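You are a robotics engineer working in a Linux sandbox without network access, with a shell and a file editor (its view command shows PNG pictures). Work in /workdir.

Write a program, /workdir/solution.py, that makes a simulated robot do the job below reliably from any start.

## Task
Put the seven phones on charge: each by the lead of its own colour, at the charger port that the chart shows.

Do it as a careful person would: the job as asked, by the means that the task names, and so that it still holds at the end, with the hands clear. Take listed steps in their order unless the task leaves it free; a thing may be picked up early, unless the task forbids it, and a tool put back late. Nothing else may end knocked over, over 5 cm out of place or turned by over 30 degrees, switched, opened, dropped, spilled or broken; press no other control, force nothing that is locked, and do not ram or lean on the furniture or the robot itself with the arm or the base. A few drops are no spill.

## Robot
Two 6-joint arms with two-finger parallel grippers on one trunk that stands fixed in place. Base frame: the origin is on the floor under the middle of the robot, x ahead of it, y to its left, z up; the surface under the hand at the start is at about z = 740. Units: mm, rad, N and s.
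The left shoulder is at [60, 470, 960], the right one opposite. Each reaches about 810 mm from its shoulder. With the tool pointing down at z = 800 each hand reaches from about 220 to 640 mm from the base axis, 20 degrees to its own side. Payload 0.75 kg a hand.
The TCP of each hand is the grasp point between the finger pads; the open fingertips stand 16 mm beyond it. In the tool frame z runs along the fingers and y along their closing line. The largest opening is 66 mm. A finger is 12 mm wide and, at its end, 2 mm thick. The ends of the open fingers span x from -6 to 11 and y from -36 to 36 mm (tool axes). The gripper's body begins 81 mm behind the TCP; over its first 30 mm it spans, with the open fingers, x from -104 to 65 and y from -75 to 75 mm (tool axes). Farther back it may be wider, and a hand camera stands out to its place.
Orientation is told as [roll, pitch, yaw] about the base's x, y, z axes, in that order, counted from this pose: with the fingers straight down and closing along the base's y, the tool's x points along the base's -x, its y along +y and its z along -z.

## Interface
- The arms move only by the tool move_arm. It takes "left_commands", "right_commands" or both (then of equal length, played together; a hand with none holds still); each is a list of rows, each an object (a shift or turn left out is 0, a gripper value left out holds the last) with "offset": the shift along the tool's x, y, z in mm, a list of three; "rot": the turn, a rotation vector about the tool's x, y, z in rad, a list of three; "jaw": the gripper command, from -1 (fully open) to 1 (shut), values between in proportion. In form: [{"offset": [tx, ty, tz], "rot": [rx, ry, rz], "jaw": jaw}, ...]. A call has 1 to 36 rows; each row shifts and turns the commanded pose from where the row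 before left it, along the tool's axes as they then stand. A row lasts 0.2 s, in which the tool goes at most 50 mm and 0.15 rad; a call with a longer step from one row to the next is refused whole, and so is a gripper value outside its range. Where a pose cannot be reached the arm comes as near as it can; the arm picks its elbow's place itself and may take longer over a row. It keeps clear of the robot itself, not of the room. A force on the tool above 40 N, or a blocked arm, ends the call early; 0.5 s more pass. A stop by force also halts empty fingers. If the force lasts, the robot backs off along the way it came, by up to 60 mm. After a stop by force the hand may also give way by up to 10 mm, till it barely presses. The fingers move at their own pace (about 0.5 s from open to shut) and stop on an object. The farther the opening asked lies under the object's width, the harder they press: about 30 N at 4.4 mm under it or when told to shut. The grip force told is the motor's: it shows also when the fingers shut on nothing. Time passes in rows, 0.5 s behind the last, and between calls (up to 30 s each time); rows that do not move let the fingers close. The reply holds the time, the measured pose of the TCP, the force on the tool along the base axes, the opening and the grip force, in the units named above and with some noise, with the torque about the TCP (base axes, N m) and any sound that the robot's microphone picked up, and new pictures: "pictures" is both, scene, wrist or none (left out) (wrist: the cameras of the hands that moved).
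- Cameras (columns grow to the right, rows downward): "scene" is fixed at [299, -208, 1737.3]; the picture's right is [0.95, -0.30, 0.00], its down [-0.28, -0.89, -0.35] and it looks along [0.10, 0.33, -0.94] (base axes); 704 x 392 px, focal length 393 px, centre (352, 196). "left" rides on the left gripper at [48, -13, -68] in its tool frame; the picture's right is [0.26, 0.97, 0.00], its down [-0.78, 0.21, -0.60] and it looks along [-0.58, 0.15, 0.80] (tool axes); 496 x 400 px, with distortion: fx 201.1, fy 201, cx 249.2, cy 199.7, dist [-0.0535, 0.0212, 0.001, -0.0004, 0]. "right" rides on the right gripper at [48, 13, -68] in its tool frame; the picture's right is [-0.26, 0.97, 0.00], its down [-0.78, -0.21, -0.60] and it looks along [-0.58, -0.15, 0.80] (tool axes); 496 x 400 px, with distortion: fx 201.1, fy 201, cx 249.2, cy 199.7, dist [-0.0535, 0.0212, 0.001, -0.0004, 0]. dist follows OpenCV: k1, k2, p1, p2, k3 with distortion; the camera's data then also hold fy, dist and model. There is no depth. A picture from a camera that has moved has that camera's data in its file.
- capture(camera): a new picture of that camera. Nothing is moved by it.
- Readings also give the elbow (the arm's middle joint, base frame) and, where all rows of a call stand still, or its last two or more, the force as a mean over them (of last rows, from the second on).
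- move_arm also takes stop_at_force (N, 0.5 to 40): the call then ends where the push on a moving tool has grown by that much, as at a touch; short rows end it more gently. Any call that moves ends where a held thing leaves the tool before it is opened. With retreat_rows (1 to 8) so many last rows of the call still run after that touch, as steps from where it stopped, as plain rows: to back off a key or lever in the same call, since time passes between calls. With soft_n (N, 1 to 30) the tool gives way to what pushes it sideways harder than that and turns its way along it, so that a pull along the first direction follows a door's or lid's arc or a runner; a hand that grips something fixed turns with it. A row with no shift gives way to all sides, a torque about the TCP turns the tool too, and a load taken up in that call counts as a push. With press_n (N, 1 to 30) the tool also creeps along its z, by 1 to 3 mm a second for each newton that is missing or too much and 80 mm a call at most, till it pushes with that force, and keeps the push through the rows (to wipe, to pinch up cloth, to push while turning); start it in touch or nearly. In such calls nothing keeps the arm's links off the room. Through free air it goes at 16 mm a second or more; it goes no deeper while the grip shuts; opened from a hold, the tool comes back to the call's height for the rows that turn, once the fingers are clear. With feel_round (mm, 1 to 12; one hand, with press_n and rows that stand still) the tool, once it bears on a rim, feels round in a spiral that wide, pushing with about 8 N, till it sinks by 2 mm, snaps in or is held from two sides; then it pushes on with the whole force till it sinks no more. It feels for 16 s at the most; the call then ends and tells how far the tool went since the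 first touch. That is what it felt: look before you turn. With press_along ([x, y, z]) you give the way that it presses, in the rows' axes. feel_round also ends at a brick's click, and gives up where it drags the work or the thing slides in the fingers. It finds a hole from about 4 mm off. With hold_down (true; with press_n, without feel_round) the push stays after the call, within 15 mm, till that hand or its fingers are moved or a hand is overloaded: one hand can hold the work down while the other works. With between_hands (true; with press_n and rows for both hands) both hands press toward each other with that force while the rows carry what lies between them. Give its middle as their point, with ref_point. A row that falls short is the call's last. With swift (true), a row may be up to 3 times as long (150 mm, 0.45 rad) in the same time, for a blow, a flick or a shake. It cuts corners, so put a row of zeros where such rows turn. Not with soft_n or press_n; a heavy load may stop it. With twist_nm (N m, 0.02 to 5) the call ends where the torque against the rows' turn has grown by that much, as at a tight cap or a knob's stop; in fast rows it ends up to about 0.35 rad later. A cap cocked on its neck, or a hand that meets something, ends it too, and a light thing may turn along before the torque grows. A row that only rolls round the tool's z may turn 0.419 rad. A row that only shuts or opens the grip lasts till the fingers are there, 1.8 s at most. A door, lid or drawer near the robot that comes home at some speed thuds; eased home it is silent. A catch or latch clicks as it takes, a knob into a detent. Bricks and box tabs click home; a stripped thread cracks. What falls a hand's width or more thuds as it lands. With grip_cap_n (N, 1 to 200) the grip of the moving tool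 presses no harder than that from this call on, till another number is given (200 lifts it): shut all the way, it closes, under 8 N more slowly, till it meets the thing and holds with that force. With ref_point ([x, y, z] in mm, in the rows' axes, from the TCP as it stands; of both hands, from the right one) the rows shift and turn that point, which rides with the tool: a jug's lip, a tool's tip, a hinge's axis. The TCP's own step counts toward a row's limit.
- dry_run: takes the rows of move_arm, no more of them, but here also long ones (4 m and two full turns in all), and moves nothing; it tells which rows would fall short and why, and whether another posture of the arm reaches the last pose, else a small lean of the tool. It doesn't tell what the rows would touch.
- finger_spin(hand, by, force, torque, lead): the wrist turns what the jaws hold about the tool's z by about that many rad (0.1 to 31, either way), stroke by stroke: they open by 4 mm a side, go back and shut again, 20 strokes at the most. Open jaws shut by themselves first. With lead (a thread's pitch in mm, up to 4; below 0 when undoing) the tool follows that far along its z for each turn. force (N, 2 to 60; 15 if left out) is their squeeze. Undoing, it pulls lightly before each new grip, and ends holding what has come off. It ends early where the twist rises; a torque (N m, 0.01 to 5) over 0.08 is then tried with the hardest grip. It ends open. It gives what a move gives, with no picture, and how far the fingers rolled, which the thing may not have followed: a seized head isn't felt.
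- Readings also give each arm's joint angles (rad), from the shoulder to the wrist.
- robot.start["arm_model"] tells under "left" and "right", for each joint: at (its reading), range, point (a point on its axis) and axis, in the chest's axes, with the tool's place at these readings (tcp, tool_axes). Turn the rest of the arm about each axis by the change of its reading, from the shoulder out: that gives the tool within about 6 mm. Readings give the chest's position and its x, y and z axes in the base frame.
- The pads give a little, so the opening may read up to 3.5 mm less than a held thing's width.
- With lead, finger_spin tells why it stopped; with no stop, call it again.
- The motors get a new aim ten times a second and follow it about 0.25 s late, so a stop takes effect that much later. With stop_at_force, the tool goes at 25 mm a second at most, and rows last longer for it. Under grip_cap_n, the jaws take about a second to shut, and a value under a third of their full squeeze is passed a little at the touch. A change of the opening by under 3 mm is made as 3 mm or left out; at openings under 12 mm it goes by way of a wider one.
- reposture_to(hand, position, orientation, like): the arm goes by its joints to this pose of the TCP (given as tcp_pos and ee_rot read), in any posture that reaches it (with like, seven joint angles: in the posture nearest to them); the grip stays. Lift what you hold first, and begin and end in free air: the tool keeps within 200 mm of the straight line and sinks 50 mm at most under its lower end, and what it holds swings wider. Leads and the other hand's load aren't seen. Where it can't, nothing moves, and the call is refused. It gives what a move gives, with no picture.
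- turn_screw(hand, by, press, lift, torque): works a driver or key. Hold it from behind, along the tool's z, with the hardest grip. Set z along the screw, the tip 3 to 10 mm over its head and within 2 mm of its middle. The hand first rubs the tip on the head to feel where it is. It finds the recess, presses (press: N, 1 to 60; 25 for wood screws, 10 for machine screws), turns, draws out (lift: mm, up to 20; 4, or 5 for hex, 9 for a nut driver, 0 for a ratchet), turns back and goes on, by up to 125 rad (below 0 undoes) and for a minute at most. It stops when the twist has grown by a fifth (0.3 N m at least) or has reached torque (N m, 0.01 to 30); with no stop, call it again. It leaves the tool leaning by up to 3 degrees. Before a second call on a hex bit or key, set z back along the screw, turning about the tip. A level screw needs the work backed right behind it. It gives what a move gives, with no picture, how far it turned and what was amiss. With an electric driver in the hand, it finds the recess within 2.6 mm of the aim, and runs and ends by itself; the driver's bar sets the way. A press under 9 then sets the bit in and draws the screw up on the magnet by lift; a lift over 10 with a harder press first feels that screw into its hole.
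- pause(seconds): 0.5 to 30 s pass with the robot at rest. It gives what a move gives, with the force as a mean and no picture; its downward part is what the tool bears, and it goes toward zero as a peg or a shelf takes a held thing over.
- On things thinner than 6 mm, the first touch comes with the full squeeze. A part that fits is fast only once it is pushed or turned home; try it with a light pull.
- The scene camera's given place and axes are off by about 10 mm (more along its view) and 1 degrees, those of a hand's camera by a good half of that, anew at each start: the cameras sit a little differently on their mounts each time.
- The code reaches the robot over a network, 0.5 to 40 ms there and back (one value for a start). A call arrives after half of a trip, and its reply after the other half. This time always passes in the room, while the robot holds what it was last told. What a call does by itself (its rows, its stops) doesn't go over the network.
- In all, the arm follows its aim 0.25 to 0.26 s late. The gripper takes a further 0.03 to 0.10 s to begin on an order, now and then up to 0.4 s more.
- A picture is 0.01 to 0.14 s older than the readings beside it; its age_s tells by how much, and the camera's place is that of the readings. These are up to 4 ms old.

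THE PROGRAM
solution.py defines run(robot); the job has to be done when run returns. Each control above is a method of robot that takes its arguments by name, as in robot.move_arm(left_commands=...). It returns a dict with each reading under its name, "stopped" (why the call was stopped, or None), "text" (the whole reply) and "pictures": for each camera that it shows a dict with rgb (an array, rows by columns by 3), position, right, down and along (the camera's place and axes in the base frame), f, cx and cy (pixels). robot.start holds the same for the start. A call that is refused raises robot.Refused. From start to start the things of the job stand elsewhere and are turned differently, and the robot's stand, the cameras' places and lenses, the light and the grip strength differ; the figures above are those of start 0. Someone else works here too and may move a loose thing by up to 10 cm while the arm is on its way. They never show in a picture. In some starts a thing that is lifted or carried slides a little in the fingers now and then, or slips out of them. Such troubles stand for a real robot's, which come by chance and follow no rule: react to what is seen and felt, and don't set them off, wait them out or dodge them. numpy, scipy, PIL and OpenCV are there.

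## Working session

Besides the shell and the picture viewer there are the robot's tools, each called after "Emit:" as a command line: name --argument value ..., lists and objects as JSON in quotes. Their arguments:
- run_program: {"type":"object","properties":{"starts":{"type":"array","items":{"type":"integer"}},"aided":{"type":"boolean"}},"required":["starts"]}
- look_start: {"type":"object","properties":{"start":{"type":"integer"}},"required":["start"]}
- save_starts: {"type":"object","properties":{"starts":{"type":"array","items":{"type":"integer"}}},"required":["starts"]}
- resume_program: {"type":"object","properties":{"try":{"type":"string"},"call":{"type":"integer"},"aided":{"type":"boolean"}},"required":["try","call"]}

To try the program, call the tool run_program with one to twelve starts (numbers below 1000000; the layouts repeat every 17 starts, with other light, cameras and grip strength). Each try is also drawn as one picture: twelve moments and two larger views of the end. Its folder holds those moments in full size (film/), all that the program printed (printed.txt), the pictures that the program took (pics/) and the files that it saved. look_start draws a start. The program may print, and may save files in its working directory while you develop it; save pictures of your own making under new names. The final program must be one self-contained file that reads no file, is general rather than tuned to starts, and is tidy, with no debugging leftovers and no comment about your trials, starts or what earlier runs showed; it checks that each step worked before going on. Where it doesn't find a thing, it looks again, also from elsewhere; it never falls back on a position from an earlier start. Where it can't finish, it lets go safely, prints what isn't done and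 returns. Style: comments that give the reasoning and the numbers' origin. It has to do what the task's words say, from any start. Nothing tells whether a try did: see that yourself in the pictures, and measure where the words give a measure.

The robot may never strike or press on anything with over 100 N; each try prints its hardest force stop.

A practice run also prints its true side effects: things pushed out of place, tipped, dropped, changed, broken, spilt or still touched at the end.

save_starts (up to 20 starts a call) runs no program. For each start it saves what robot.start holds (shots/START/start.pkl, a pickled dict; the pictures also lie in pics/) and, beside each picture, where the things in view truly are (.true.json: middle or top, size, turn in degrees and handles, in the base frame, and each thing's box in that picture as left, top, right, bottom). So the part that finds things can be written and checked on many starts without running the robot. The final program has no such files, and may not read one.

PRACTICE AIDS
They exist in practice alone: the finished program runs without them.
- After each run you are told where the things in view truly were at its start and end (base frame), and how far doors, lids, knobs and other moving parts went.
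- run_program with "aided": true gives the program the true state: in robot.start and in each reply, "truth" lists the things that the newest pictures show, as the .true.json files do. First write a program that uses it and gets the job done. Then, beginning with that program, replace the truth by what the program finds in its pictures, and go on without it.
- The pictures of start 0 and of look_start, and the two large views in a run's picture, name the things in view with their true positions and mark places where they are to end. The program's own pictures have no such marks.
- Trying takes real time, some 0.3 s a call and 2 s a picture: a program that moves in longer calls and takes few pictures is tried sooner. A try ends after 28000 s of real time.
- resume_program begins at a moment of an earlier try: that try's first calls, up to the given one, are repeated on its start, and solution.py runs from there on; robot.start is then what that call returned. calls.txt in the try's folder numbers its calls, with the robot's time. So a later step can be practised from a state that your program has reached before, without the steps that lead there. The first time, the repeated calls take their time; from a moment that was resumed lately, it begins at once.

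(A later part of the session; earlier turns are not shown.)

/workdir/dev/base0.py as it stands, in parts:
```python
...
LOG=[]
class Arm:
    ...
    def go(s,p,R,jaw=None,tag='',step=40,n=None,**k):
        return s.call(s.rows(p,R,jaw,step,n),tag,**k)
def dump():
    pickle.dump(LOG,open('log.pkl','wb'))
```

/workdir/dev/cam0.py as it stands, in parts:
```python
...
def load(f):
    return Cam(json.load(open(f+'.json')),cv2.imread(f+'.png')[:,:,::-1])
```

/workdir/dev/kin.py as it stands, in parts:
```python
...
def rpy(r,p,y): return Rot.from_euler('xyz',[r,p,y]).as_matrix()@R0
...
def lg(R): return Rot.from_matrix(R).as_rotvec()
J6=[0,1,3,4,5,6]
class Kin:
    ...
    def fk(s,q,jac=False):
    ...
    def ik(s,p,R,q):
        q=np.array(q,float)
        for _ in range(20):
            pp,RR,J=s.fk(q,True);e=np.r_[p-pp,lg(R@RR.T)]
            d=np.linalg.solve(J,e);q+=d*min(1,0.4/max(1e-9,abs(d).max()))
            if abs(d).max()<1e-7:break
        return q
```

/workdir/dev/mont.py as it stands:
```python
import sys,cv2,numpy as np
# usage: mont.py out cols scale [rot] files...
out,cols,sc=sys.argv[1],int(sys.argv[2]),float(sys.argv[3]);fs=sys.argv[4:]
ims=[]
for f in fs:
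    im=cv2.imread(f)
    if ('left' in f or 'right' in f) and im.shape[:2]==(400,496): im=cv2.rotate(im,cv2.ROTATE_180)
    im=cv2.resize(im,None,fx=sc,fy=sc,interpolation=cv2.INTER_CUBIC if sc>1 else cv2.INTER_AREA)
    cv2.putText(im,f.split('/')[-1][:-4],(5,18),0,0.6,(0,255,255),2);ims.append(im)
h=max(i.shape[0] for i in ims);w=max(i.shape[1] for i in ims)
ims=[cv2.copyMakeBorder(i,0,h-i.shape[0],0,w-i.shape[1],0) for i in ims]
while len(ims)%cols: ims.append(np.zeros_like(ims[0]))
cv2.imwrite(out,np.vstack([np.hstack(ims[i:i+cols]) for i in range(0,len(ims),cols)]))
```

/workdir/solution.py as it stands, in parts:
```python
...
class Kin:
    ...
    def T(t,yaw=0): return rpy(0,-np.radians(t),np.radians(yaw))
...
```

```bash
cd /workdir; cat > dev/fr1.py <<'EOF'
import sys;sys.path.insert(0,'dev')
from kin import *
import pickle
np.set_printoptions(suppress=True,linewidth=200,formatter={'float':lambda x:'%4.0f'%x})
st=pickle.load(open('shots/3/start.pkl','rb'));K=Kin(st,'left')
L=[l for l in pickle.load(open('runs/005_start3/log.pkl','rb')) if l['tag'][:1] in ('j','b')]
E=[];TAU=[]
for n,l in enumerate(L):
    r=l['r'];q=np.array(r['left_joint angles'])[J6]
    qm=K.ik(np.array(r['left_tcp_pos']),rpy(*r['left_ee_rot']),q);qc=K.ik(l['cp'],l['cR'],q)
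    if l['tag']=='base':q0=qc
    J=K.fk(q,True)[2];tau=J.T@np.r_[np.array(r['left_force'])/1000,r['left_ft_torque']]
    E.append(qm-qc);TAU.append(tau)
    if n<92:print('%3s'%l['tag'],'%3.0f'%((qc-q0)[int(l['tag'][1])]*1000 if n else 0),'e',((qm-qc)*1000),'tau',tau*10)
E=np.array(E);TAU=np.array(TAU)
np.set_printoptions(formatter={'float':lambda x:'%7.3f'%x})
for j in range(6):
    A=np.c_[E[:,j],np.ones(len(E))];c=np.linalg.lstsq(A,TAU[:,j],rcond=None)[0];print(j,c,np.std(A@c-TAU[:,j]),np.std(TAU[:,j]))
EOF
python3 dev/fr1.py
```

```text
base   0 e [  -5  -15    6   12   17  -21] tau [  -9   -3   17    1   12   -0]
 j0  10 e [  -3  -11    6   -5   13    1] tau [  -8   -2   15    1    9   -0]
 j0  20 e [  -3  -11    6  -12    9    6] tau [  -7   -7    4   -1    6   -0]
 j0  30 e [  -6   -8    6  -13    2    7] tau [  -5   -5    4   -1    4   -0]
 j0  40 e [  -2   -7    5   -6   13   11] tau [  -4   -2   13    2    8    1]
 j0  50 e [  -4   -4    5  -14    4   10] tau [  -8    0   16    1    9    0]
 j0  60 e [  -6   -4    4  -15    2   11] tau [  -4   -4   -1   -1    2   -0]
 j0  50 e [   5   -5    4   -4    7   -4] tau [   1    3   13    2    4   -1]
 j0  40 e [   3   -5    4   -1    6   -5] tau [  -2    1   18    2    8   -0]
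 j0  30 e [   3   -4    3   -3    5   -2] tau [   1   -4   10    3    6    1]
 j0  20 e [   2   -4    4  -11    0    8] tau [  -2   -6    2   -0    2   -0]
 j0  10 e [   6   -4    3  -16    0    8] tau [  -1   -8   -6   -1   -1   -0]
 j0   0 e [   5   -4    4   -6    5    2] tau [   1    1   11    2    4    0]
 j0 -10 e [   3   -3    2   -3    4   -1] tau [  -2   -5    3    0    4    0]
 j0 -20 e [   5   -4    4   -9    5    2] tau [   1   -6    3    1    3    0]
 j0 -30 e [   7   -4    4  -12    5    5] tau [  -0   -6    1   -0    1   -0]
 j0 -20 e [  -2   -4    4  -21    4   21] tau [  -5   -3   -4   -2    1   -0]
 j0 -10 e [  -3   -2    2   -5   12    5] tau [  -5   -0   12    1    6    0]
 j0   0 e [  -5   -4    2   -4    6    1] tau [  -5   -3   10    0    7   -0]
 j1 -10 e [  -4    7    1  -12    9    7] tau [  -5    9    8    0    2   -0]
 j1 -20 e [  -3   16    1   -4   10    1] tau [  -5   20   11    2    1    1]
 j1 -30 e [  -2   20    3   -3    7    0] tau [   0   23   14    3    1    0]
 j1 -40 e [  -2   20   -1   -5   10   -5] tau [   7   15    6    2   -2   -0]
 j1 -50 e [  -2   19    0   -2   13   -2] tau [  -1   19   10    2    0    0]
 j1 -60 e [  -1   17   -1  -11    4    6] tau [  -2   17    2   -1   -3   -1]
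 j1 -50 e [  -2    6    1  -14    8   11] tau [  -6    6   12    1    5    0]
 j1 -40 e [  -1   -3   -0  -17    6   18] tau [  -5   -9   -5   -2    2   -0]
 j1 -30 e [  -0   -6   -1  -13    8   12] tau [  -4   -4    8    0    6   -0]
 j1 -20 e [   1  -10    0  -23    8   20] tau [  -4   -9   -8   -2   -0   -0]
 j1 -10 e [   1   -6    0  -20    8   20] tau [  -5   -4    3   -1    4   -0]
 j1   0 e [   0   -8   -1   -3   10    1] tau [  -3   -8    1   -0    3    0]
 j1  10 e [   1   -5    1   -9    7    8] tau [  -3   -6    6    0    5    0]
 j1  20 e [  -0   -7   -0  -10    4    5] tau [  -3   -9    2   -1    4   -0]
 j1  30 e [   1   -4   -1  -12   10    9] tau [  -3   -2   14    2    7    0]
 j1  20 e [   0    7   -1   -4   12    5] tau [  -1    8   14    3    5    0]
 j1  10 e [   1   17   -2   -0   10   -1] tau [   2   20   11    3   -0    0]
 j1  -0 e [   1   21   -3    5   11   -7] tau [  -1   20   15    3    2    1]
 j2 -10 e [   1   19   -0   -2   13   -3] tau [   0   19   12    2    1   -0]
 j2 -20 e [   0   18    2   -7    8    2] tau [  -1   21   16    2    3   -0]
 j2 -30 e [   1   18    2   -5   11    6] tau [  -2   19   17    3    3    0]
 j2 -40 e [   0   18    4   -8    8   -4] tau [   4   18   14    3    2   -0]
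 j2 -50 e [   1   17    1   -1   10   -2] tau [  -1   23   19    4    3    1]
 j2 -60 e [   1   16    8  -18    8   15] tau [  -6   14   15    1    6   -0]
 j2 -50 e [   1   16   -4  -18    9   18] tau [  -3    5   -3   -2   -3   -1]
 j2 -40 e [   0   16   -8  -18    3   16] tau [   3    2  -16   -1   -8    1]
 j2 -30 e [   1   16  -17   -7   13   11] tau [   4    0  -18   -2  -10    1]
 j2 -20 e [   0   16  -13  -11   11    8] tau [   5    4  -19   -2  -10   -0]
 j2 -10 e [   2   16  -13   -6   12   10] tau [   5    6  -12   -1   -7    0]
 j2   0 e [   0   16   -9  -10    9    7] tau [   4    3  -20   -3  -10   -0]
 j2  10 e [   0   15   -5  -10    3   10] tau [   7    8  -11   -1   -9   -0]
 j2  20 e [   0   15   -8  -15    5   13] tau [   7    2  -20   -2  -11   -0]
 j2  30 e [   0   15   -6  -19    1   18] tau [   3    3  -15   -2   -8   -0]
 j2  20 e [   0   15    0   -2   14    3] tau [   1   17   18    4    3    0]
 j2  10 e [   0   14    6   -8    6    5] tau [   1   12   12    2    3   -0]
 j2  -0 e [   0   14    2   -4   11    5] tau [  -3   14   13    1    3   -0]
 j3  10 e [   1   14    2  -12   11   10] tau [   0   17    5    0   -1   -1]
 j3  20 e [  -0   12    4  -14    5    6] tau [   2   14    1    0   -3   -0]
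 j3  30 e [   1   11    3   -0    7   -0] tau [   1   19   10    2   -0    0]
 j3  40 e [   1   11    3  -10    6    1] tau [   1   16   10    2   -0   -0]
 j3  50 e [   1   11    3   -5    8    2] tau [   3   18   13    4    2    1]
 j3  60 e [   1   12    1  -10   10   -1] tau [  -4   15    9    0    1   -0]
 j3  50 e [   0   11    2    1    7    1] tau [  -1   14   18    3    5    0]
 j3  40 e [   1   11    2   -6    8    2] tau [   0    7    6    1    1   -0]
 j3  30 e [   1   11    1  -13    7   10] tau [  -6   10    7    1    2    0]
 j3  20 e [   0   11    1   -1    9    3] tau [  -1   14   17    3    5    0]
 j3  10 e [   1   11   -2   -4   12    4] tau [   2   11    4    1   -1    0]
 j3   0 e [   1   11   -2    7   11   -5] tau [   0    9    5    2   -1    1]
 j3 -10 e [   1   11   -1   -2   10    2] tau [  -0    8   -3   -0   -4   -0]
 j3 -20 e [   1   10   -1  -14    9   11] tau [   3    8   -1    1   -3    0]
 j3 -30 e [   1   10   -1   -6    9    9] tau [  -2    9    3    1   -1    1]
 j3 -20 e [   1   10   -0   -5    8    5] tau [   4   10   -0    1   -3    0]
 j3 -10 e [   0    9   -1    1    9   -4] tau [   4   11   -1    0   -4    0]
 j3   0 e [   0    9   -1   -5    8   -9] tau [  -1    4   -8   -1   -4    0]
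 j4  10 e [   1   10   -2   -2    6   -3] tau [   2    8    3    1   -2   -0]
 j4  20 e [   0    9   -1  -12    5    6] tau [   4    5   -4    0   -5   -0]
 j4  30 e [   0    9   -1   -5   12    5] tau [  -1   15    9    2    0    0]
 j4  40 e [   1    9   -2  -10    2    7] tau [   4   11   -4    2   -7    1]
 j4  50 e [   1   10   -3   -4    4    0] tau [   5   12   -0    2   -5    1]
 j4  60 e [   1    9   -1  -12    4   13] tau [   6   10   -8    1   -8    1]
 j4  50 e [   1    9   -2  -15    8   15] tau [   1    6  -11   -2   -6   -0]
 j4  40 e [   1    9   -0   -5   13    8] tau [   3    9   -1    1   -3    0]
 j4  30 e [   1    7    0   -9   10    6] tau [   1    1  -10   -1   -5    0]
 j4  20 e [   1    8   -1  -11   13    4] tau [  -2    6    2    0    1    0]
 j4  10 e [   1    8    0  -17    8   10] tau [  -2    1  -11   -3   -5   -1]
 j4   0 e [   1    8   -1   -6    7   -2] tau [   6   12    1    2   -4    0]
 j4 -10 e [   0    8   -1   -9   15    5] tau [   2    7    8    2    2    0]
 j4 -20 e [  -0    7   -0   -1    8   -4] tau [   2   10   -1    0   -3    0]
 j4 -30 e [   1    7   -1   -4   13   -1] tau [   0    1   -1    1   -0    1]
 j4 -20 e [   1    8   -2  -16    3    8] tau [  -4    4   -8   -2   -4   -0]
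 j4 -10 e [   0    6   -1  -12    4    4] tau [   4    4   -4   -0   -4   -0]
 j4   0 e [   1    7   -1  -14    9   11] tau [  -3    8    7    0    2   -0]
 j5  10 e [   1    6   -0   -5    7   -1] tau [  -5    8   14    1    5   -0]
0 [ 53.904  -0.001] 0.4863336209911437 0.49914796447966214
1 [ 36.975   0.036] 0.665992293880362 0.7657775117044389
2 [ 63.329   0.547] 0.9858382318318308 1.0716283978196417
3 [ 17.420   0.175] 0.15977210997453117 0.1845610984590794
4 [ 55.760  -0.571] 0.6366706819608177 0.6707806578899479
5 [  1.227   0.005] 0.05646518384404517 0.05705938577579197
```

```bash
cd /workdir; cat > dev/fr2.py <<'EOF'
import sys;sys.path.insert(0,'dev')
from kin import *
import pickle
np.set_printoptions(suppress=True,linewidth=200,formatter={'float':lambda x:'%5.1f'%x})
st=pickle.load(open('shots/3/start.pkl','rb'));K=Kin(st,'left')
L=[l for l in pickle.load(open('runs/005_start3/log.pkl','rb')) if l['tag'][:1] in ('j','b')]
for n,l in enumerate(L):
    r=l['r'];q=np.array(r['left_joint angles'])[J6]
    qc=K.ik(l['cp'],l['cR'],q);p,R=K.fk(q)
    if l['tag']=='base':q0=qc
    if 110<n<165 or 50<n<75:print('%3s'%l['tag'],'%3.0f'%((qc-q0)[int(l['tag'][1])]*1000 if n else 0),'e',((q-qc)*1000),'fk-read',p-r['left_tcp_pos'],1000*lg(R@rpy(*r['left_ee_rot']).T),r['left_force'],r['left_ft_torque'])
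EOF
python3 dev/fr2.py
```

```text
 j2  30 e [  0.7  14.6  -6.0 -20.1   2.8  19.2] fk-read [  0.0   0.1   0.2] [  0.9  -0.5   1.2] [4.3, -3.8, -2.3] [0.05, 0.03, 0.0]
 j2  20 e [  0.7  14.6   1.0  -3.1  12.8   3.2] fk-read [ -0.3  -0.1  -0.1] [  0.1   0.1  -1.4] [-2.5, 1.4, -3.0] [-0.1, -0.02, -0.03]
 j2  10 e [  0.7  14.6   5.0  -8.1   7.8   5.2] fk-read [  0.2   0.0   0.0] [  1.4   0.0   0.8] [-1.5, 0.6, -2.0] [0.07, 0.05, 0.02]
 j2  -0 e [  0.7  14.6   3.0  -7.1  10.8   6.2] fk-read [ -0.1   0.1  -0.2] [  1.8  -0.7  -1.3] [-0.8, 1.6, -2.7] [-0.07, -0.08, -0.07]
 j3  10 e [  0.7  14.6   3.0 -10.1   9.8   6.2] fk-read [ -0.2   0.2  -0.5] [  0.8   1.5  -2.0] [1.4, -1.1, -4.0] [0.13, -0.03, 0.01]
 j3  20 e [  0.7  12.6   3.0 -14.1   7.8   6.2] fk-read [ -0.2   0.2  -0.2] [  2.4   0.5   0.7] [1.8, -1.9, -3.7] [0.1, -0.01, 0.01]
 j3  30 e [  0.7  12.6   1.0  -2.1   5.8   1.2] fk-read [  0.5  -0.5   0.0] [ -0.8  -1.4  -0.5] [0.2, -0.3, -4.2] [-0.05, -0.02, 0.0]
 j3  40 e [  0.7  10.6   1.0 -10.1   7.8   1.2] fk-read [  0.6  -0.3   0.7] [  0.2  -1.4   0.7] [-0.1, 0.0, -3.7] [-0.09, -0.06, -0.06]
 j3  50 e [  0.7  10.6   1.0  -2.1   9.8  -0.8] fk-read [  0.3  -0.1   0.6] [ -0.2   0.2   0.7] [-1.3, -0.2, -3.5] [0.03, 0.0, 0.13]
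 j3  60 e [  0.7  10.6   1.0 -11.1   9.8  -0.8] fk-read [  0.3   0.3   0.5] [  0.2  -1.3  -0.1] [0.7, 0.8, -3.2] [-0.02, -0.01, -0.06]
 j3  50 e [  0.7  10.6   1.0   2.9   9.8  -0.8] fk-read [ -0.1   0.1   0.3] [  0.8   0.8   1.0] [-2.4, 2.0, -2.4] [-0.09, -0.05, -0.01]
 j3  40 e [  0.7  10.6   1.0  -5.1   9.8  -0.8] fk-read [  0.0   0.3   0.0] [  2.0   0.7  -0.7] [-0.5, 0.3, -1.2] [0.0, 0.04, -0.01]
 j3  30 e [  0.7  10.6   0.0 -12.1   7.8   8.2] fk-read [  0.2  -0.1   0.4] [  0.5  -0.1  -0.4] [0.6, 1.2, -2.0] [-0.07, 0.03, 0.01]
 j3  20 e [  0.7  10.6   0.0  -2.1  10.8   5.2] fk-read [  0.1  -0.0   0.2] [  0.2  -0.4   2.0] [-2.4, 1.9, -2.2] [-0.08, -0.02, 0.01]
 j3  10 e [  0.7  10.6   0.0  -6.1  10.8   5.2] fk-read [ -0.1   0.3  -0.1] [ -0.4  -0.4  -0.1] [0.5, -0.9, -2.6] [0.04, 0.0, 0.05]
 j3   0 e [  0.7  10.6   0.0   3.9   7.8  -1.8] fk-read [ -0.1   0.1  -0.3] [ -1.3  -1.0  -0.6] [-0.1, -0.1, -2.1] [-0.12, -0.02, 0.04]
 j3 -10 e [  0.7  10.6   0.0  -2.1   9.8   1.2] fk-read [ -0.1   0.5  -0.3] [  1.4   0.6  -0.6] [2.3, -1.3, -2.6] [-0.05, 0.02, -0.06]
 j3 -20 e [  0.7  10.6   0.0 -13.1   9.8  10.2] fk-read [ -0.2   0.5  -0.3] [  1.3   1.2   0.6] [1.2, -1.7, -2.2] [0.04, 0.07, 0.03]
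 j3 -30 e [  0.7   9.6   0.0  -6.1   9.8  10.2] fk-read [ -0.2   0.4   0.1] [  0.5   0.1   1.5] [0.9, -0.4, -2.3] [-0.06, 0.0, 0.08]
 j3 -20 e [  0.7   9.6   0.0  -4.1   9.8   5.2] fk-read [ -0.1   0.5  -0.1] [  0.8   1.0   2.0] [1.1, -2.0, -2.8] [0.02, -0.01, 0.05]
 j3 -10 e [  0.7   9.6   0.0  -0.1   9.8  -1.8] fk-read [ -0.3   0.4  -0.5] [  1.1   0.9   1.2] [1.6, -2.1, -3.2] [0.02, -0.07, 0.03]
 j3   0 e [  0.7   9.6   0.0  -8.1   9.8  -5.8] fk-read [ -0.3   0.5  -0.5] [  2.9  -0.1   0.6] [3.1, -2.1, -1.8] [0.09, 0.03, 0.06]
 j4  10 e [  0.7   9.6   0.0  -1.1   4.8  -3.8] fk-read [ -0.4   0.4  -0.6] [  0.7   1.5  -0.4] [0.2, -0.5, -2.1] [-0.07, -0.05, -0.05]
 j4  20 e [  0.7   9.6   0.0 -14.1   6.8   8.2] fk-read [ -0.4   0.7  -0.5] [  2.2   0.6   1.4] [1.5, -2.0, -1.9] [-0.06, 0.0, -0.06]
 j0  20 e [ -3.4   7.0  -6.4  -1.7  14.8  -2.3] fk-read [  0.2   0.6  -0.2] [  0.9  -0.3   0.4] [-5.9, 7.8, 1.3] [-0.08, -0.05, -0.04]
 j0  30 e [ -4.4   7.0  -8.4  -1.7  16.8  -4.3] fk-read [  0.3   0.3   0.3] [  0.6  -1.1  -0.2] [-4.3, 7.0, 0.4] [-0.06, -0.09, -0.01]
 j0  40 e [ -5.4   7.0  -8.4  -1.7  11.8  -4.3] fk-read [  0.0  -0.1   0.5] [  0.7  -0.0  -0.1] [1.7, -1.8, -0.6] [0.05, 0.02, 0.01]
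 j0  50 e [ -6.4   7.0  -8.4  -1.7  11.8  -4.3] fk-read [  0.0  -0.3   0.4] [  0.6  -1.0  -0.1] [0.2, -0.8, 0.7] [0.03, 0.03, 0.1]
 j0  60 e [ -1.4   7.0  -8.4  -1.7  12.8  -4.3] fk-read [ -0.1  -0.4   0.8] [ -0.2  -0.8  -0.8] [-2.4, 3.9, 1.2] [-0.09, 0.05, -0.06]
 j0  50 e [  3.6   7.0  -8.4  -4.7   7.8  -4.3] fk-read [  0.4   0.5   0.7] [  0.8  -0.9   1.3] [0.1, -0.6, 1.3] [-0.03, 0.05, -0.05]
 j0  40 e [  3.6   7.0  -6.4  -8.7   4.8  -2.3] fk-read [  0.1  -0.1   0.3] [ -0.5  -0.1   0.9] [2.2, -3.6, 0.7] [0.08, 0.07, 0.07]
 j0  30 e [  4.6   9.0  -6.4 -11.7   7.8  -0.3] fk-read [ -0.0   0.1  -0.7] [  1.4  -0.6  -0.9] [-0.7, 1.1, 0.3] [-0.04, 0.04, -0.12]
 j0  20 e [  5.6   9.0  -6.4 -11.7   4.8  -0.3] fk-read [ -0.1   0.0  -0.6] [  0.0   1.9  -1.1] [0.3, -0.5, 1.5] [-0.04, -0.04, -0.07]
 j0  10 e [  3.6   9.0  -6.4  -4.7   5.8  -0.3] fk-read [ -0.0   0.0  -0.6] [ -0.0   1.1  -0.9] [-4.3, 3.9, 1.5] [-0.08, -0.01, 0.0]
 j0   0 e [  4.6   9.0  -6.4  -4.7   7.8  -0.3] fk-read [ -0.4   0.1  -0.6] [  1.5   1.5  -1.6] [-1.8, 1.9, -0.2] [-0.04, -0.01, 0.03]
 j0 -10 e [  4.6   9.0  -6.4  -4.7   7.8  -0.3] fk-read [  0.0  -0.0  -0.6] [ -0.1  -0.5  -0.9] [-1.0, 0.3, 0.5] [-0.04, -0.02, 0.06]
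 j0 -20 e [  7.6   9.0  -6.4  -4.7   7.8  -0.3] fk-read [ -0.3  -0.4  -0.3] [ -0.1  -0.5  -0.9] [-0.5, -0.2, 0.0] [-0.05, 0.04, 0.0]
 j0 -30 e [  5.6   9.0  -6.4  -4.7   7.8  -0.3] fk-read [ -0.2   0.1  -0.3] [ -0.1  -0.5  -0.9] [0.7, -1.4, -0.1] [-0.02, -0.01, 0.09]
 j0 -20 e [ -3.4   9.0  -6.4  -4.7  12.8  -0.3] fk-read [  0.1   0.4  -0.3] [  0.6   0.4  -0.3] [-1.1, 2.8, 0.0] [-0.04, -0.06, 0.0]
 j0 -10 e [ -2.4   9.0  -6.4  -2.7  14.8  -2.3] fk-read [ -0.5  -0.4  -0.4] [  0.0   0.2  -0.6] [-3.9, 5.7, 0.1] [-0.05, -0.06, 0.04]
 j0   0 e [ -2.4   9.0  -6.4 -11.7   9.8   4.7] fk-read [ -0.1   0.2  -0.4] [  0.5   1.7  -0.1] [0.7, -1.7, 1.4] [0.12, 0.08, 0.02]
 j1 -10 e [ -2.4  19.0  -6.4  -8.7   9.8   1.7] fk-read [  0.1   0.1  -0.2] [  0.8   0.9  -1.1] [2.1, -3.8, -1.7] [0.07, -0.02, 0.13]
 j1 -20 e [ -2.4  29.0  -6.4  -4.7   9.8  -2.3] fk-read [  0.1   0.1  -0.6] [  1.2  -0.1   0.6] [2.3, -3.7, -3.1] [0.06, -0.03, 0.1]
 j1 -30 e [ -2.4  30.0  -6.4  -4.7   5.8  -2.3] fk-read [  0.1   0.1   0.0] [ -0.6  -1.3  -0.9] [3.0, -5.3, -3.5] [-0.08, -0.01, 0.02]
 j1 -40 e [ -2.4  29.0  -6.4  -4.7   9.8  -2.3] fk-read [ -0.0   0.4  -0.0] [  1.1  -0.1  -0.8] [5.1, -5.6, -3.1] [-0.02, -0.01, -0.09]
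 j1 -50 e [ -2.4  27.0  -3.4  -6.7   4.8  -2.3] fk-read [  0.1   0.2  -0.4] [  1.8  -0.8  -0.7] [6.9, -9.0, -3.1] [0.06, 0.1, 0.08]
 j1 -60 e [ -2.4  29.0  -3.4  -8.7   4.8   1.7] fk-read [ -0.1   0.4  -0.1] [  0.5   1.1   0.5] [5.4, -6.3, -2.8] [-0.07, 0.04, -0.07]
 j1 -50 e [ -2.4  19.0  -3.4 -11.7   9.8   6.7] fk-read [ -0.1   0.4  -0.0] [  1.0   0.9   1.9] [0.5, -0.8, -1.5] [-0.08, -0.01, -0.06]
 j1 -40 e [ -2.4   9.0  -3.4  -8.7   5.8   2.7] fk-read [  0.2   0.3  -0.1] [  0.6  -0.6  -0.1] [0.0, 0.6, 1.1] [0.07, -0.01, 0.07]
 j1 -30 e [ -2.4   5.0 -10.4   2.3  12.8 -12.3] fk-read [  0.2  -0.0   0.4] [ -1.6  -1.1   0.2] [-4.5, 7.3, 1.5] [-0.06, 0.06, -0.09]
 j1 -20 e [ -2.4   4.0 -10.4  -2.7  12.8  -4.3] fk-read [  0.0  -0.1  -0.1] [ -0.6   0.6   0.0] [-3.9, 4.7, 2.4] [0.09, 0.08, 0.03]
 j1 -10 e [ -2.4   3.0 -10.4  -2.7  12.8  -4.3] fk-read [  0.2   0.4  -0.3] [  1.3   0.9   0.4] [-2.3, 4.2, 2.0] [0.08, 0.03, 0.1]
 j1   0 e [ -2.4   2.0 -10.4  -2.7   9.8  -4.3] fk-read [  0.3   0.3  -0.7] [  1.0  -0.3   1.0] [-2.9, 2.3, 1.3] [0.1, 0.0, 0.08]
 j1  10 e [ -2.4   4.0 -10.4  -2.7  14.8  -2.3] fk-read [  0.4   0.2   0.1] [ -0.7  -0.2  -0.9] [-2.8, 6.1, 2.5] [-0.08, 0.02, -0.06]
 j1  20 e [ -2.4   3.0 -10.4  -2.7  12.8  -2.3] fk-read [  0.2   0.4  -0.1] [  0.3   0.9   1.0] [-2.2, 2.5, 1.3] [0.02, 0.01, -0.01]
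 j1  30 e [ -2.4   1.0 -10.4  -4.7  11.8  -2.3] fk-read [  0.4   0.6   0.4] [  0.8  -0.8  -0.6] [-1.2, 2.8, 2.1] [0.03, -0.05, 0.07]
 j1  20 e [ -2.4  13.0 -10.4  -2.7  11.8  -2.3] fk-read [  0.1   0.8  -0.5] [  2.1   1.8   2.9] [0.0, 0.3, 0.8] [-0.04, 0.0, 0.06]
 j1  10 e [ -2.4  23.0  -8.4  -8.7   5.8  -2.3] fk-read [  0.3   0.5  -0.7] [  0.1  -0.3  -0.5] [4.8, -6.4, -2.1] [0.04, 0.09, 0.04]
 j1  -0 e [ -2.4  33.0  -8.4  -4.7  11.8  -2.3] fk-read [  0.2   0.6  -0.6] [  1.7  -0.4  -0.5] [0.0, 1.3, -3.8] [-0.1, -0.05, 0.01]
 j2 -10 e [ -2.4  31.0  -3.4  -2.7  11.8  -2.3] fk-read [  0.2   0.5   0.3] [  0.5   0.8   2.8] [-1.1, 1.5, -3.2] [0.0, -0.02, 0.03]
 j2 -20 e [ -2.4  28.0   4.6 -13.7  -1.2   4.7] fk-read [  0.5   0.2   0.3] [ -1.0  -0.6   1.0] [3.3, -2.3, -4.5] [0.0, 0.07, -0.04]
 j2 -30 e [ -0.4  28.0   3.6  -9.7   5.8   2.7] fk-read [ -0.3  -0.6   0.4] [ -0.1  -2.1  -1.8] [4.0, -4.0, -2.5] [0.12, 0.07, 0.01]
 j2 -40 e [ -0.4  28.0  -1.4  -2.7  12.8  -2.3] fk-read [ -0.6  -0.4   0.2] [ -1.3  -0.7  -0.9] [0.4, 0.8, -3.9] [0.0, 0.02, 0.07]
 j2 -50 e [ -0.4  28.0   1.6  -2.7  12.8  -2.3] fk-read [ -0.7  -0.2  -0.6] [ -0.1   0.2  -0.1] [1.0, -1.9, -3.4] [0.05, 0.05, 0.07]
 j2 -60 e [ -0.4  28.0  -4.4  -1.7  11.8  -2.3] fk-read [ -0.1  -0.2  -0.1] [  0.8  -1.6  -0.2] [-1.9, 0.5, -2.5] [0.03, 0.01, 0.02]
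 j2 -50 e [ -0.4  28.0 -14.4  -4.7  12.8  -2.3] fk-read [ -0.2  -0.3  -0.2] [  0.0   0.3  -0.4] [-1.5, 1.1, -2.0] [-0.03, -0.03, -0.05]
 j2 -40 e [ -0.4  28.0 -10.4  -6.7   5.8   4.7] fk-read [ -0.1  -0.2  -0.3] [  0.4   0.9   0.6] [6.9, -9.1, -2.3] [0.06, -0.02, 0.12]
 j2 -30 e [ -0.4  26.0 -15.4  -4.7   7.8  -2.3] fk-read [ -0.3  -0.2   0.4] [  1.1   0.4   0.5] [5.6, -7.8, -1.4] [-0.07, 0.02, -0.1]
 j2 -20 e [ -0.4  26.0 -14.4  -9.7  11.8   2.7] fk-read [ -0.3   0.0  -0.0] [  1.7  -0.0  -1.4] [5.6, -7.1, -2.3] [-0.02, 0.02, -0.05]
 j2 -10 e [ -0.4  26.0 -14.4  -9.7   9.8   2.7] fk-read [ -0.1   0.1  -0.2] [  1.4   0.6  -0.5] [5.5, -7.5, -1.8] [-0.03, 0.02, 0.03]
 j2   0 e [ -0.4  26.0 -12.4  -9.7   7.8   2.7] fk-read [ -0.2  -0.2  -0.1] [  0.3   1.5   0.5] [5.0, -7.8, -2.4] [0.05, 0.05, 0.08]
 j2  10 e [ -0.4  26.0 -20.4  -9.7  12.8   2.7] fk-read [ -0.2  -0.0  -0.3] [  0.2  -0.4  -0.8] [5.0, -5.9, -1.9] [-0.09, -0.05, -0.04]
 j2  20 e [ -0.4  26.0 -18.4  -9.7   9.8   2.7] fk-read [ -0.1   0.1  -0.0] [  0.6   1.4   0.6] [4.7, -7.6, -2.4] [-0.03, 0.05, 0.01]
 j2  30 e [ -0.4  24.0 -22.4 -11.7  12.8   2.7] fk-read [ -0.2  -0.3   0.4] [ -0.7  -1.0  -1.8] [4.2, -6.3, -1.0] [-0.01, 0.03, -0.01]
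 j2  20 e [ -0.4  24.0 -12.4  -4.7  12.8  -5.3] fk-read [  0.1   0.0   0.7] [ -0.3  -0.7  -0.4] [1.0, -2.0, -1.3] [-0.03, -0.03, -0.05]
 j2  10 e [ -0.4  24.0  -9.4  -1.7  14.8  -4.3] fk-read [  0.0  -0.4   0.5] [ -0.3  -0.6   0.0] [-1.9, 2.9, -1.4] [0.01, -0.04, 0.11]
 j2  -0 e [ -0.4  24.0  -1.4  -9.7  11.8   1.7] fk-read [ -0.2   0.5   0.3] [  0.3  -0.3   0.3] [0.1, 0.6, -1.3] [0.08, 0.08, 0.02]
 j3  10 e [ -0.4  24.0  -5.4  -7.7  11.8   4.7] fk-read [  0.1  -0.1   1.0] [ -0.5  -1.3   0.9] [-2.9, 3.6, -0.9] [-0.03, -0.06, 0.07]
```

```bash
cd /workdir; cat dev/base0.py > solution.py; tail -n +3 dev/kin.py >> solution.py; cat >> solution.py <<'EOF'
def run(robot):
    np.set_printoptions(suppress=True,linewidth=200,formatter={'float':lambda x:'%6.1f'%x})
    L=Arm(robot,'left');Rr=Arm(robot,'right')
    D=rpy(0,0,0)
    def T(t,yaw=0): return rpy(0,-np.radians(t),np.radians(yaw))
    Rr.go([250,-400,1000],D,tag='park')
    K=Kin(robot.start,'left')
    for p,R in (([450,200,830],T(30)),([450,200,830],T(0)),([500,50,850],T(40))):
        L.go(p,R,tag='base');q0=K.ik(L.cp,L.cR,np.array(L.r['left_joint angles'])[J6])
        for i in range(10):
            r=robot.pause(seconds=0.5 if i<8 else 5);print(r['clock'],1000*(np.array(r['left_joint angles'])[J6]-q0),r['left_tcp_pos'],r['left_force'])
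    for i in range(8):
        r=robot.capture(camera='left');c=r['pictures']['left']
        print(list(r) if i==0 else '',r.get('clock'),c['position'],c['along']*1000,c['right']*1000,c['age_s']);LOG.append(dict(r=r))
    dump()
EOF
```

```text
(no output)
```

Emit:
run_program --starts '[3]' --aided true

```text
start 3: the program ran to its end; ended at 66 s after 42 calls; force stops 0; side effects: none; picture: runs/006_start3/film.png
truly, at the start (base frame, mm): red lead middle [431.0, 340.0, 742.0]; wide red plug middle [521.0, 403.0, 744.0], turned -67.0 degrees; narrow red plug middle [537.0, 359.0, 744.0], turned -67.0 degrees; white lead middle [415.0, 501.0, 742.0]; wide white plug middle [525.0, 498.0, 744.0], turned -104.0 degrees; narrow white plug middle [512.0, 454.0, 744.0], turned -104.0 degrees; green lead middle [332.0, 153.0, 742.0]; wide green plug middle [435.0, 172.0, 744.0], turned -94.0 degrees; narrow green plug middle [442.0, 132.0, 744.0], turned -95.0 degrees; yellow lead middle [374.0, 223.0, 742.0]; wide yellow plug middle [471.0, 279.0, 744.0], turned -67.0 degrees; narrow yellow plug middle [479.0, 236.0, 744.0], turned -73.0 degrees; blue lead middle [409.0, -72.0, 742.0]; wide blue plug middle [511.0, -113.0, 744.0], turned -124.0 degrees; narrow blue plug middle [484.0, -150.0, 744.0], turned -124.0 degrees; purple lead middle [381.0, 38.0, 742.0]
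truly, at the end (base frame, mm): red lead middle [431.0, 340.0, 742.0]; wide red plug middle [521.0, 403.0, 744.0], turned -67.0 degrees; narrow red plug middle [537.0, 359.0, 744.0], turned -67.0 degrees; white lead middle [415.0, 501.0, 742.0]; wide white plug middle [525.0, 498.0, 744.0], turned -104.0 degrees; narrow white plug middle [512.0, 454.0, 744.0], turned -104.0 degrees; green lead middle [332.0, 153.0, 742.0]; wide green plug middle [435.0, 172.0, 744.0], turned -94.0 degrees; narrow green plug middle [442.0, 132.0, 744.0], turned -95.0 degrees; yellow lead middle [374.0, 223.0, 742.0]; wide yellow plug middle [471.0, 279.0, 744.0], turned -67.0 degrees; narrow yellow plug middle [479.0, 236.0, 744.0], turned -73.0 degrees; blue lead middle [409.0, -72.0, 742.0]; wide blue plug middle [511.0, -113.0, 744.0], turned -124.0 degrees; narrow blue plug middle [484.0, -150.0, 744.0], turned -124.0 degrees; purple lead middle [381.0, 38.0, 742.0]
 5.1, 1.5]
27.6 [   1.5   -4.7    5.8   -7.6   -5.4    4.5] [450.1, 200.5, 830.6] [-6.4, 4.3, 0.3]
28.7 [   1.5   -4.7    3.8   -7.6   -5.4    4.5] [450.2, 200.5, 830.7] [-5.6, 3.9, 1.4]
29.7 [   1.5   -4.7    3.8   -7.6   -5.4    4.5] [450.4, 200.4, 830.7] [-6.6, 3.9, 0.6]
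30.7 [   1.5   -2.7    3.8   -7.6   -5.4    4.5] [450.5, 200.4, 830.8] [-5.5, 3.7, 0.9]
31.8 [   1.5   -2.7    1.8   -7.6   -5.4    4.5] [450.6, 200.3, 830.8] [-5.4, 3.0, 1.1]
32.8 [   1.5   -2.7    1.8   -7.6   -5.4    4.5] [451.0, 200.1, 831.0] [-4.5, 3.1, 1.2]
33.9 [   1.5   -2.7    1.8   -7.6   -5.4    4.5] [451.1, 200.1, 831.0] [-4.5, 2.5, 0.9]
39.4 [   0.5   -2.7   -0.2   -7.6   -3.4    2.5] [451.5, 200.0, 831.0] [-3.5, 2.1, 0.6]
44.9 [   0.5   -0.7   -1.2   -7.6   -3.4    2.5] [451.8, 200.0, 830.8] [-2.2, 1.4, 0.1]
base left t 46.7 cmd [ 500.0   50.0  850.0] err [   0.1    3.2   -2.7] [   0.8    0.4   -0.3] F [-5.9, 7.9, 1.8] op 65.9 0.1 None
47.7 [  -3.4    2.0    1.6   -1.7    4.8  -11.3] [500.8, 53.0, 847.9] [-3.9, 7.0, 1.5]
48.8 [  -3.4    3.0    1.6   -1.7    4.8  -11.3] [500.9, 52.9, 847.9] [-3.6, 6.6, 1.0]
49.8 [  -3.4    3.0    1.6   -1.7    4.8  -11.3] [500.9, 52.9, 848.0] [-4.9, 7.8, 1.4]
50.8 [  -3.4    3.0    0.6   -1.7    4.8  -11.3] [501.0, 52.8, 848.1] [-4.9, 7.0, 1.8]
51.9 [  -3.4    3.0    0.6   -1.7    4.8  -11.3] [501.1, 52.7, 848.1] [-3.5, 5.8, 1.6]
52.9 [  -3.4    3.0    0.6   -1.7    4.8  -11.3] [501.1, 52.6, 848.2] [-3.8, 6.4, 1.1]
53.9 [  -3.4    3.0   -1.4   -1.7    5.8  -11.3] [501.2, 52.5, 848.2] [-4.4, 4.7, 2.0]
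55.0 [  -3.4    3.0   -1.4   -2.7    5.8  -11.3] [501.5, 52.5, 848.1] [-2.5, 5.2, 1.2]
60.5 [  -3.4    5.0   -3.4   -2.7    5.8  -11.3] [501.7, 52.2, 848.2] [-3.1, 3.6, 0.8]
66.1 [  -2.4    5.0   -5.4   -2.7    5.8  -11.3] [501.8, 52.0, 848.1] [-2.1, 2.9, 0.7]
['stopped', 'text', 'taken', 'truth', 'pictures'] None [ 422.2   39.5  869.7] [ 958.3  152.7 -241.4] [-192.9  969.3 -152.5] 0.044
 None [ 422.2   39.5  869.7] [ 958.3  152.7 -241.4] [-192.9  969.3 -152.5] 0.017
 None [ 422.2   39.5  869.7] [ 958.3  152.7 -241.4] [-192.9  969.3 -152.5] 0.033
 None [ 422.2   39.5  869.7] [ 958.3  152.7 -241.4] [-192.9  969.3 -152.5] 0.016
 None [ 422.2   39.5  869.7] [ 958.3  152.7 -241.4] [-192.9  969.3 -152.5] 0.023
 None [ 422.2   39.5  869.7] [ 958.3  152.7 -241.4] [-192.9  969.3 -152.5] 0.039
 None [ 422.2   39.5  869.7] [ 958.3  152.7 -241.4] [-192.9  969.3 -152.5] 0.046
 None [ 422.2   39.5  869.7] [ 958.3  152.7 -241.4] [-192.9  969.3 -152.5] 0.029
```

```bash
cd /workdir; head -22 runs/006*/printed.txt; P=runs/005_start3/pics; python3 dev/mont.py v/a.png 4 1 $(ls $P/*_left.png | tail -n +2) $(ls $P/*_right.png | tail -n +2)
```

```text
park right t 2.5 cmd [ 250.0 -400.0 1000.0] err [  -0.7    3.8   -0.3] [   0.7   -0.3   -0.2] F [3.6, 1.6, 1.8] op 65.9 0.1 None
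base left t 4.6 cmd [ 450.0  200.0  830.0] err [   3.5    4.2    5.7] [   0.2   -0.3    0.3] F [-1.7, 0.1, 1.6] op 65.9 0.0 None
5.7 [  -9.3   -8.4   -4.0   -1.1   12.8  -12.8] [454.1, 204.3, 835.3] [-1.7, 1.6, 2.8]
6.7 [  -9.3   -8.4   -4.0   -1.1   12.8  -12.8] [454.0, 204.3, 835.2] [0.0, 1.1, 1.5]
7.7 [  -9.3   -8.4   -4.0   -1.1   12.8  -12.8] [454.0, 204.2, 835.1] [-1.4, 1.1, 2.6]
8.8 [  -9.3   -8.4   -4.0   -1.1   12.8  -12.8] [454.0, 204.2, 835.0] [-0.7, 1.9, 2.2]
9.8 [  -9.3   -8.4   -4.0   -1.1   10.8  -12.8] [453.9, 204.2, 834.9] [-1.1, 1.2, 2.3]
10.8 [  -9.3   -8.4   -4.0   -1.1   10.8  -12.8] [453.9, 204.2, 834.8] [-0.6, 0.5, 2.9]
11.9 [  -9.3   -8.4   -4.0   -1.1   10.8  -12.8] [454.0, 204.4, 834.5] [-0.8, 0.3, 1.9]
12.9 [  -9.3   -8.4   -4.0   -1.1   10.8  -12.8] [453.9, 204.3, 834.3] [-1.6, 1.9, 3.2]
18.5 [  -9.3   -6.4   -4.0   -3.1   10.8  -12.8] [453.9, 204.2, 834.0] [-0.5, 2.2, 1.5]
24.0 [  -9.3   -4.4   -4.0   -3.1   10.8  -12.8] [453.8, 203.9, 833.6] [-1.7, 1.4, 1.2]
base left t 25.6 cmd [ 450.0  200.0  830.0] err [  -0.2    1.0    0.4] [   0.3   -0.5   -0.1] F [-6.4, 3.8, 0.6] op 65.9 0.0 None
26.6 [   1.5   -4.7    5.8   -7.6   -5.4    4.5] [449.8, 200.5, 830.6] [-7.3, 5.1, 1.5]
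27.6 [   1.5   -4.7    5.8   -7.6   -5.4    4.5] [450.1, 200.5, 830.6] [-6.4, 4.3, 0.3]
28.7 [   1.5   -4.7    3.8   -7.6   -5.4    4.5] [450.2, 200.5, 830.7] [-5.6, 3.9, 1.4]
29.7 [   1.5   -4.7    3.8   -7.6   -5.4    4.5] [450.4, 200.4, 830.7] [-6.6, 3.9, 0.6]
30.7 [   1.5   -2.7    3.8   -7.6   -5.4    4.5] [450.5, 200.4, 830.8] [-5.5, 3.7, 0.9]
31.8 [   1.5   -2.7    1.8   -7.6   -5.4    4.5] [450.6, 200.3, 830.8] [-5.4, 3.0, 1.1]
32.8 [   1.5   -2.7    1.8   -7.6   -5.4    4.5] [451.0, 200.1, 831.0] [-4.5, 3.1, 1.2]
33.9 [   1.5   -2.7    1.8   -7.6   -5.4    4.5] [451.1, 200.1, 831.0] [-4.5, 2.5, 0.9]
39.4 [   0.5   -2.7   -0.2   -7.6   -3.4    2.5] [451.5, 200.0, 831.0] [-3.5, 2.1, 0.6]
```

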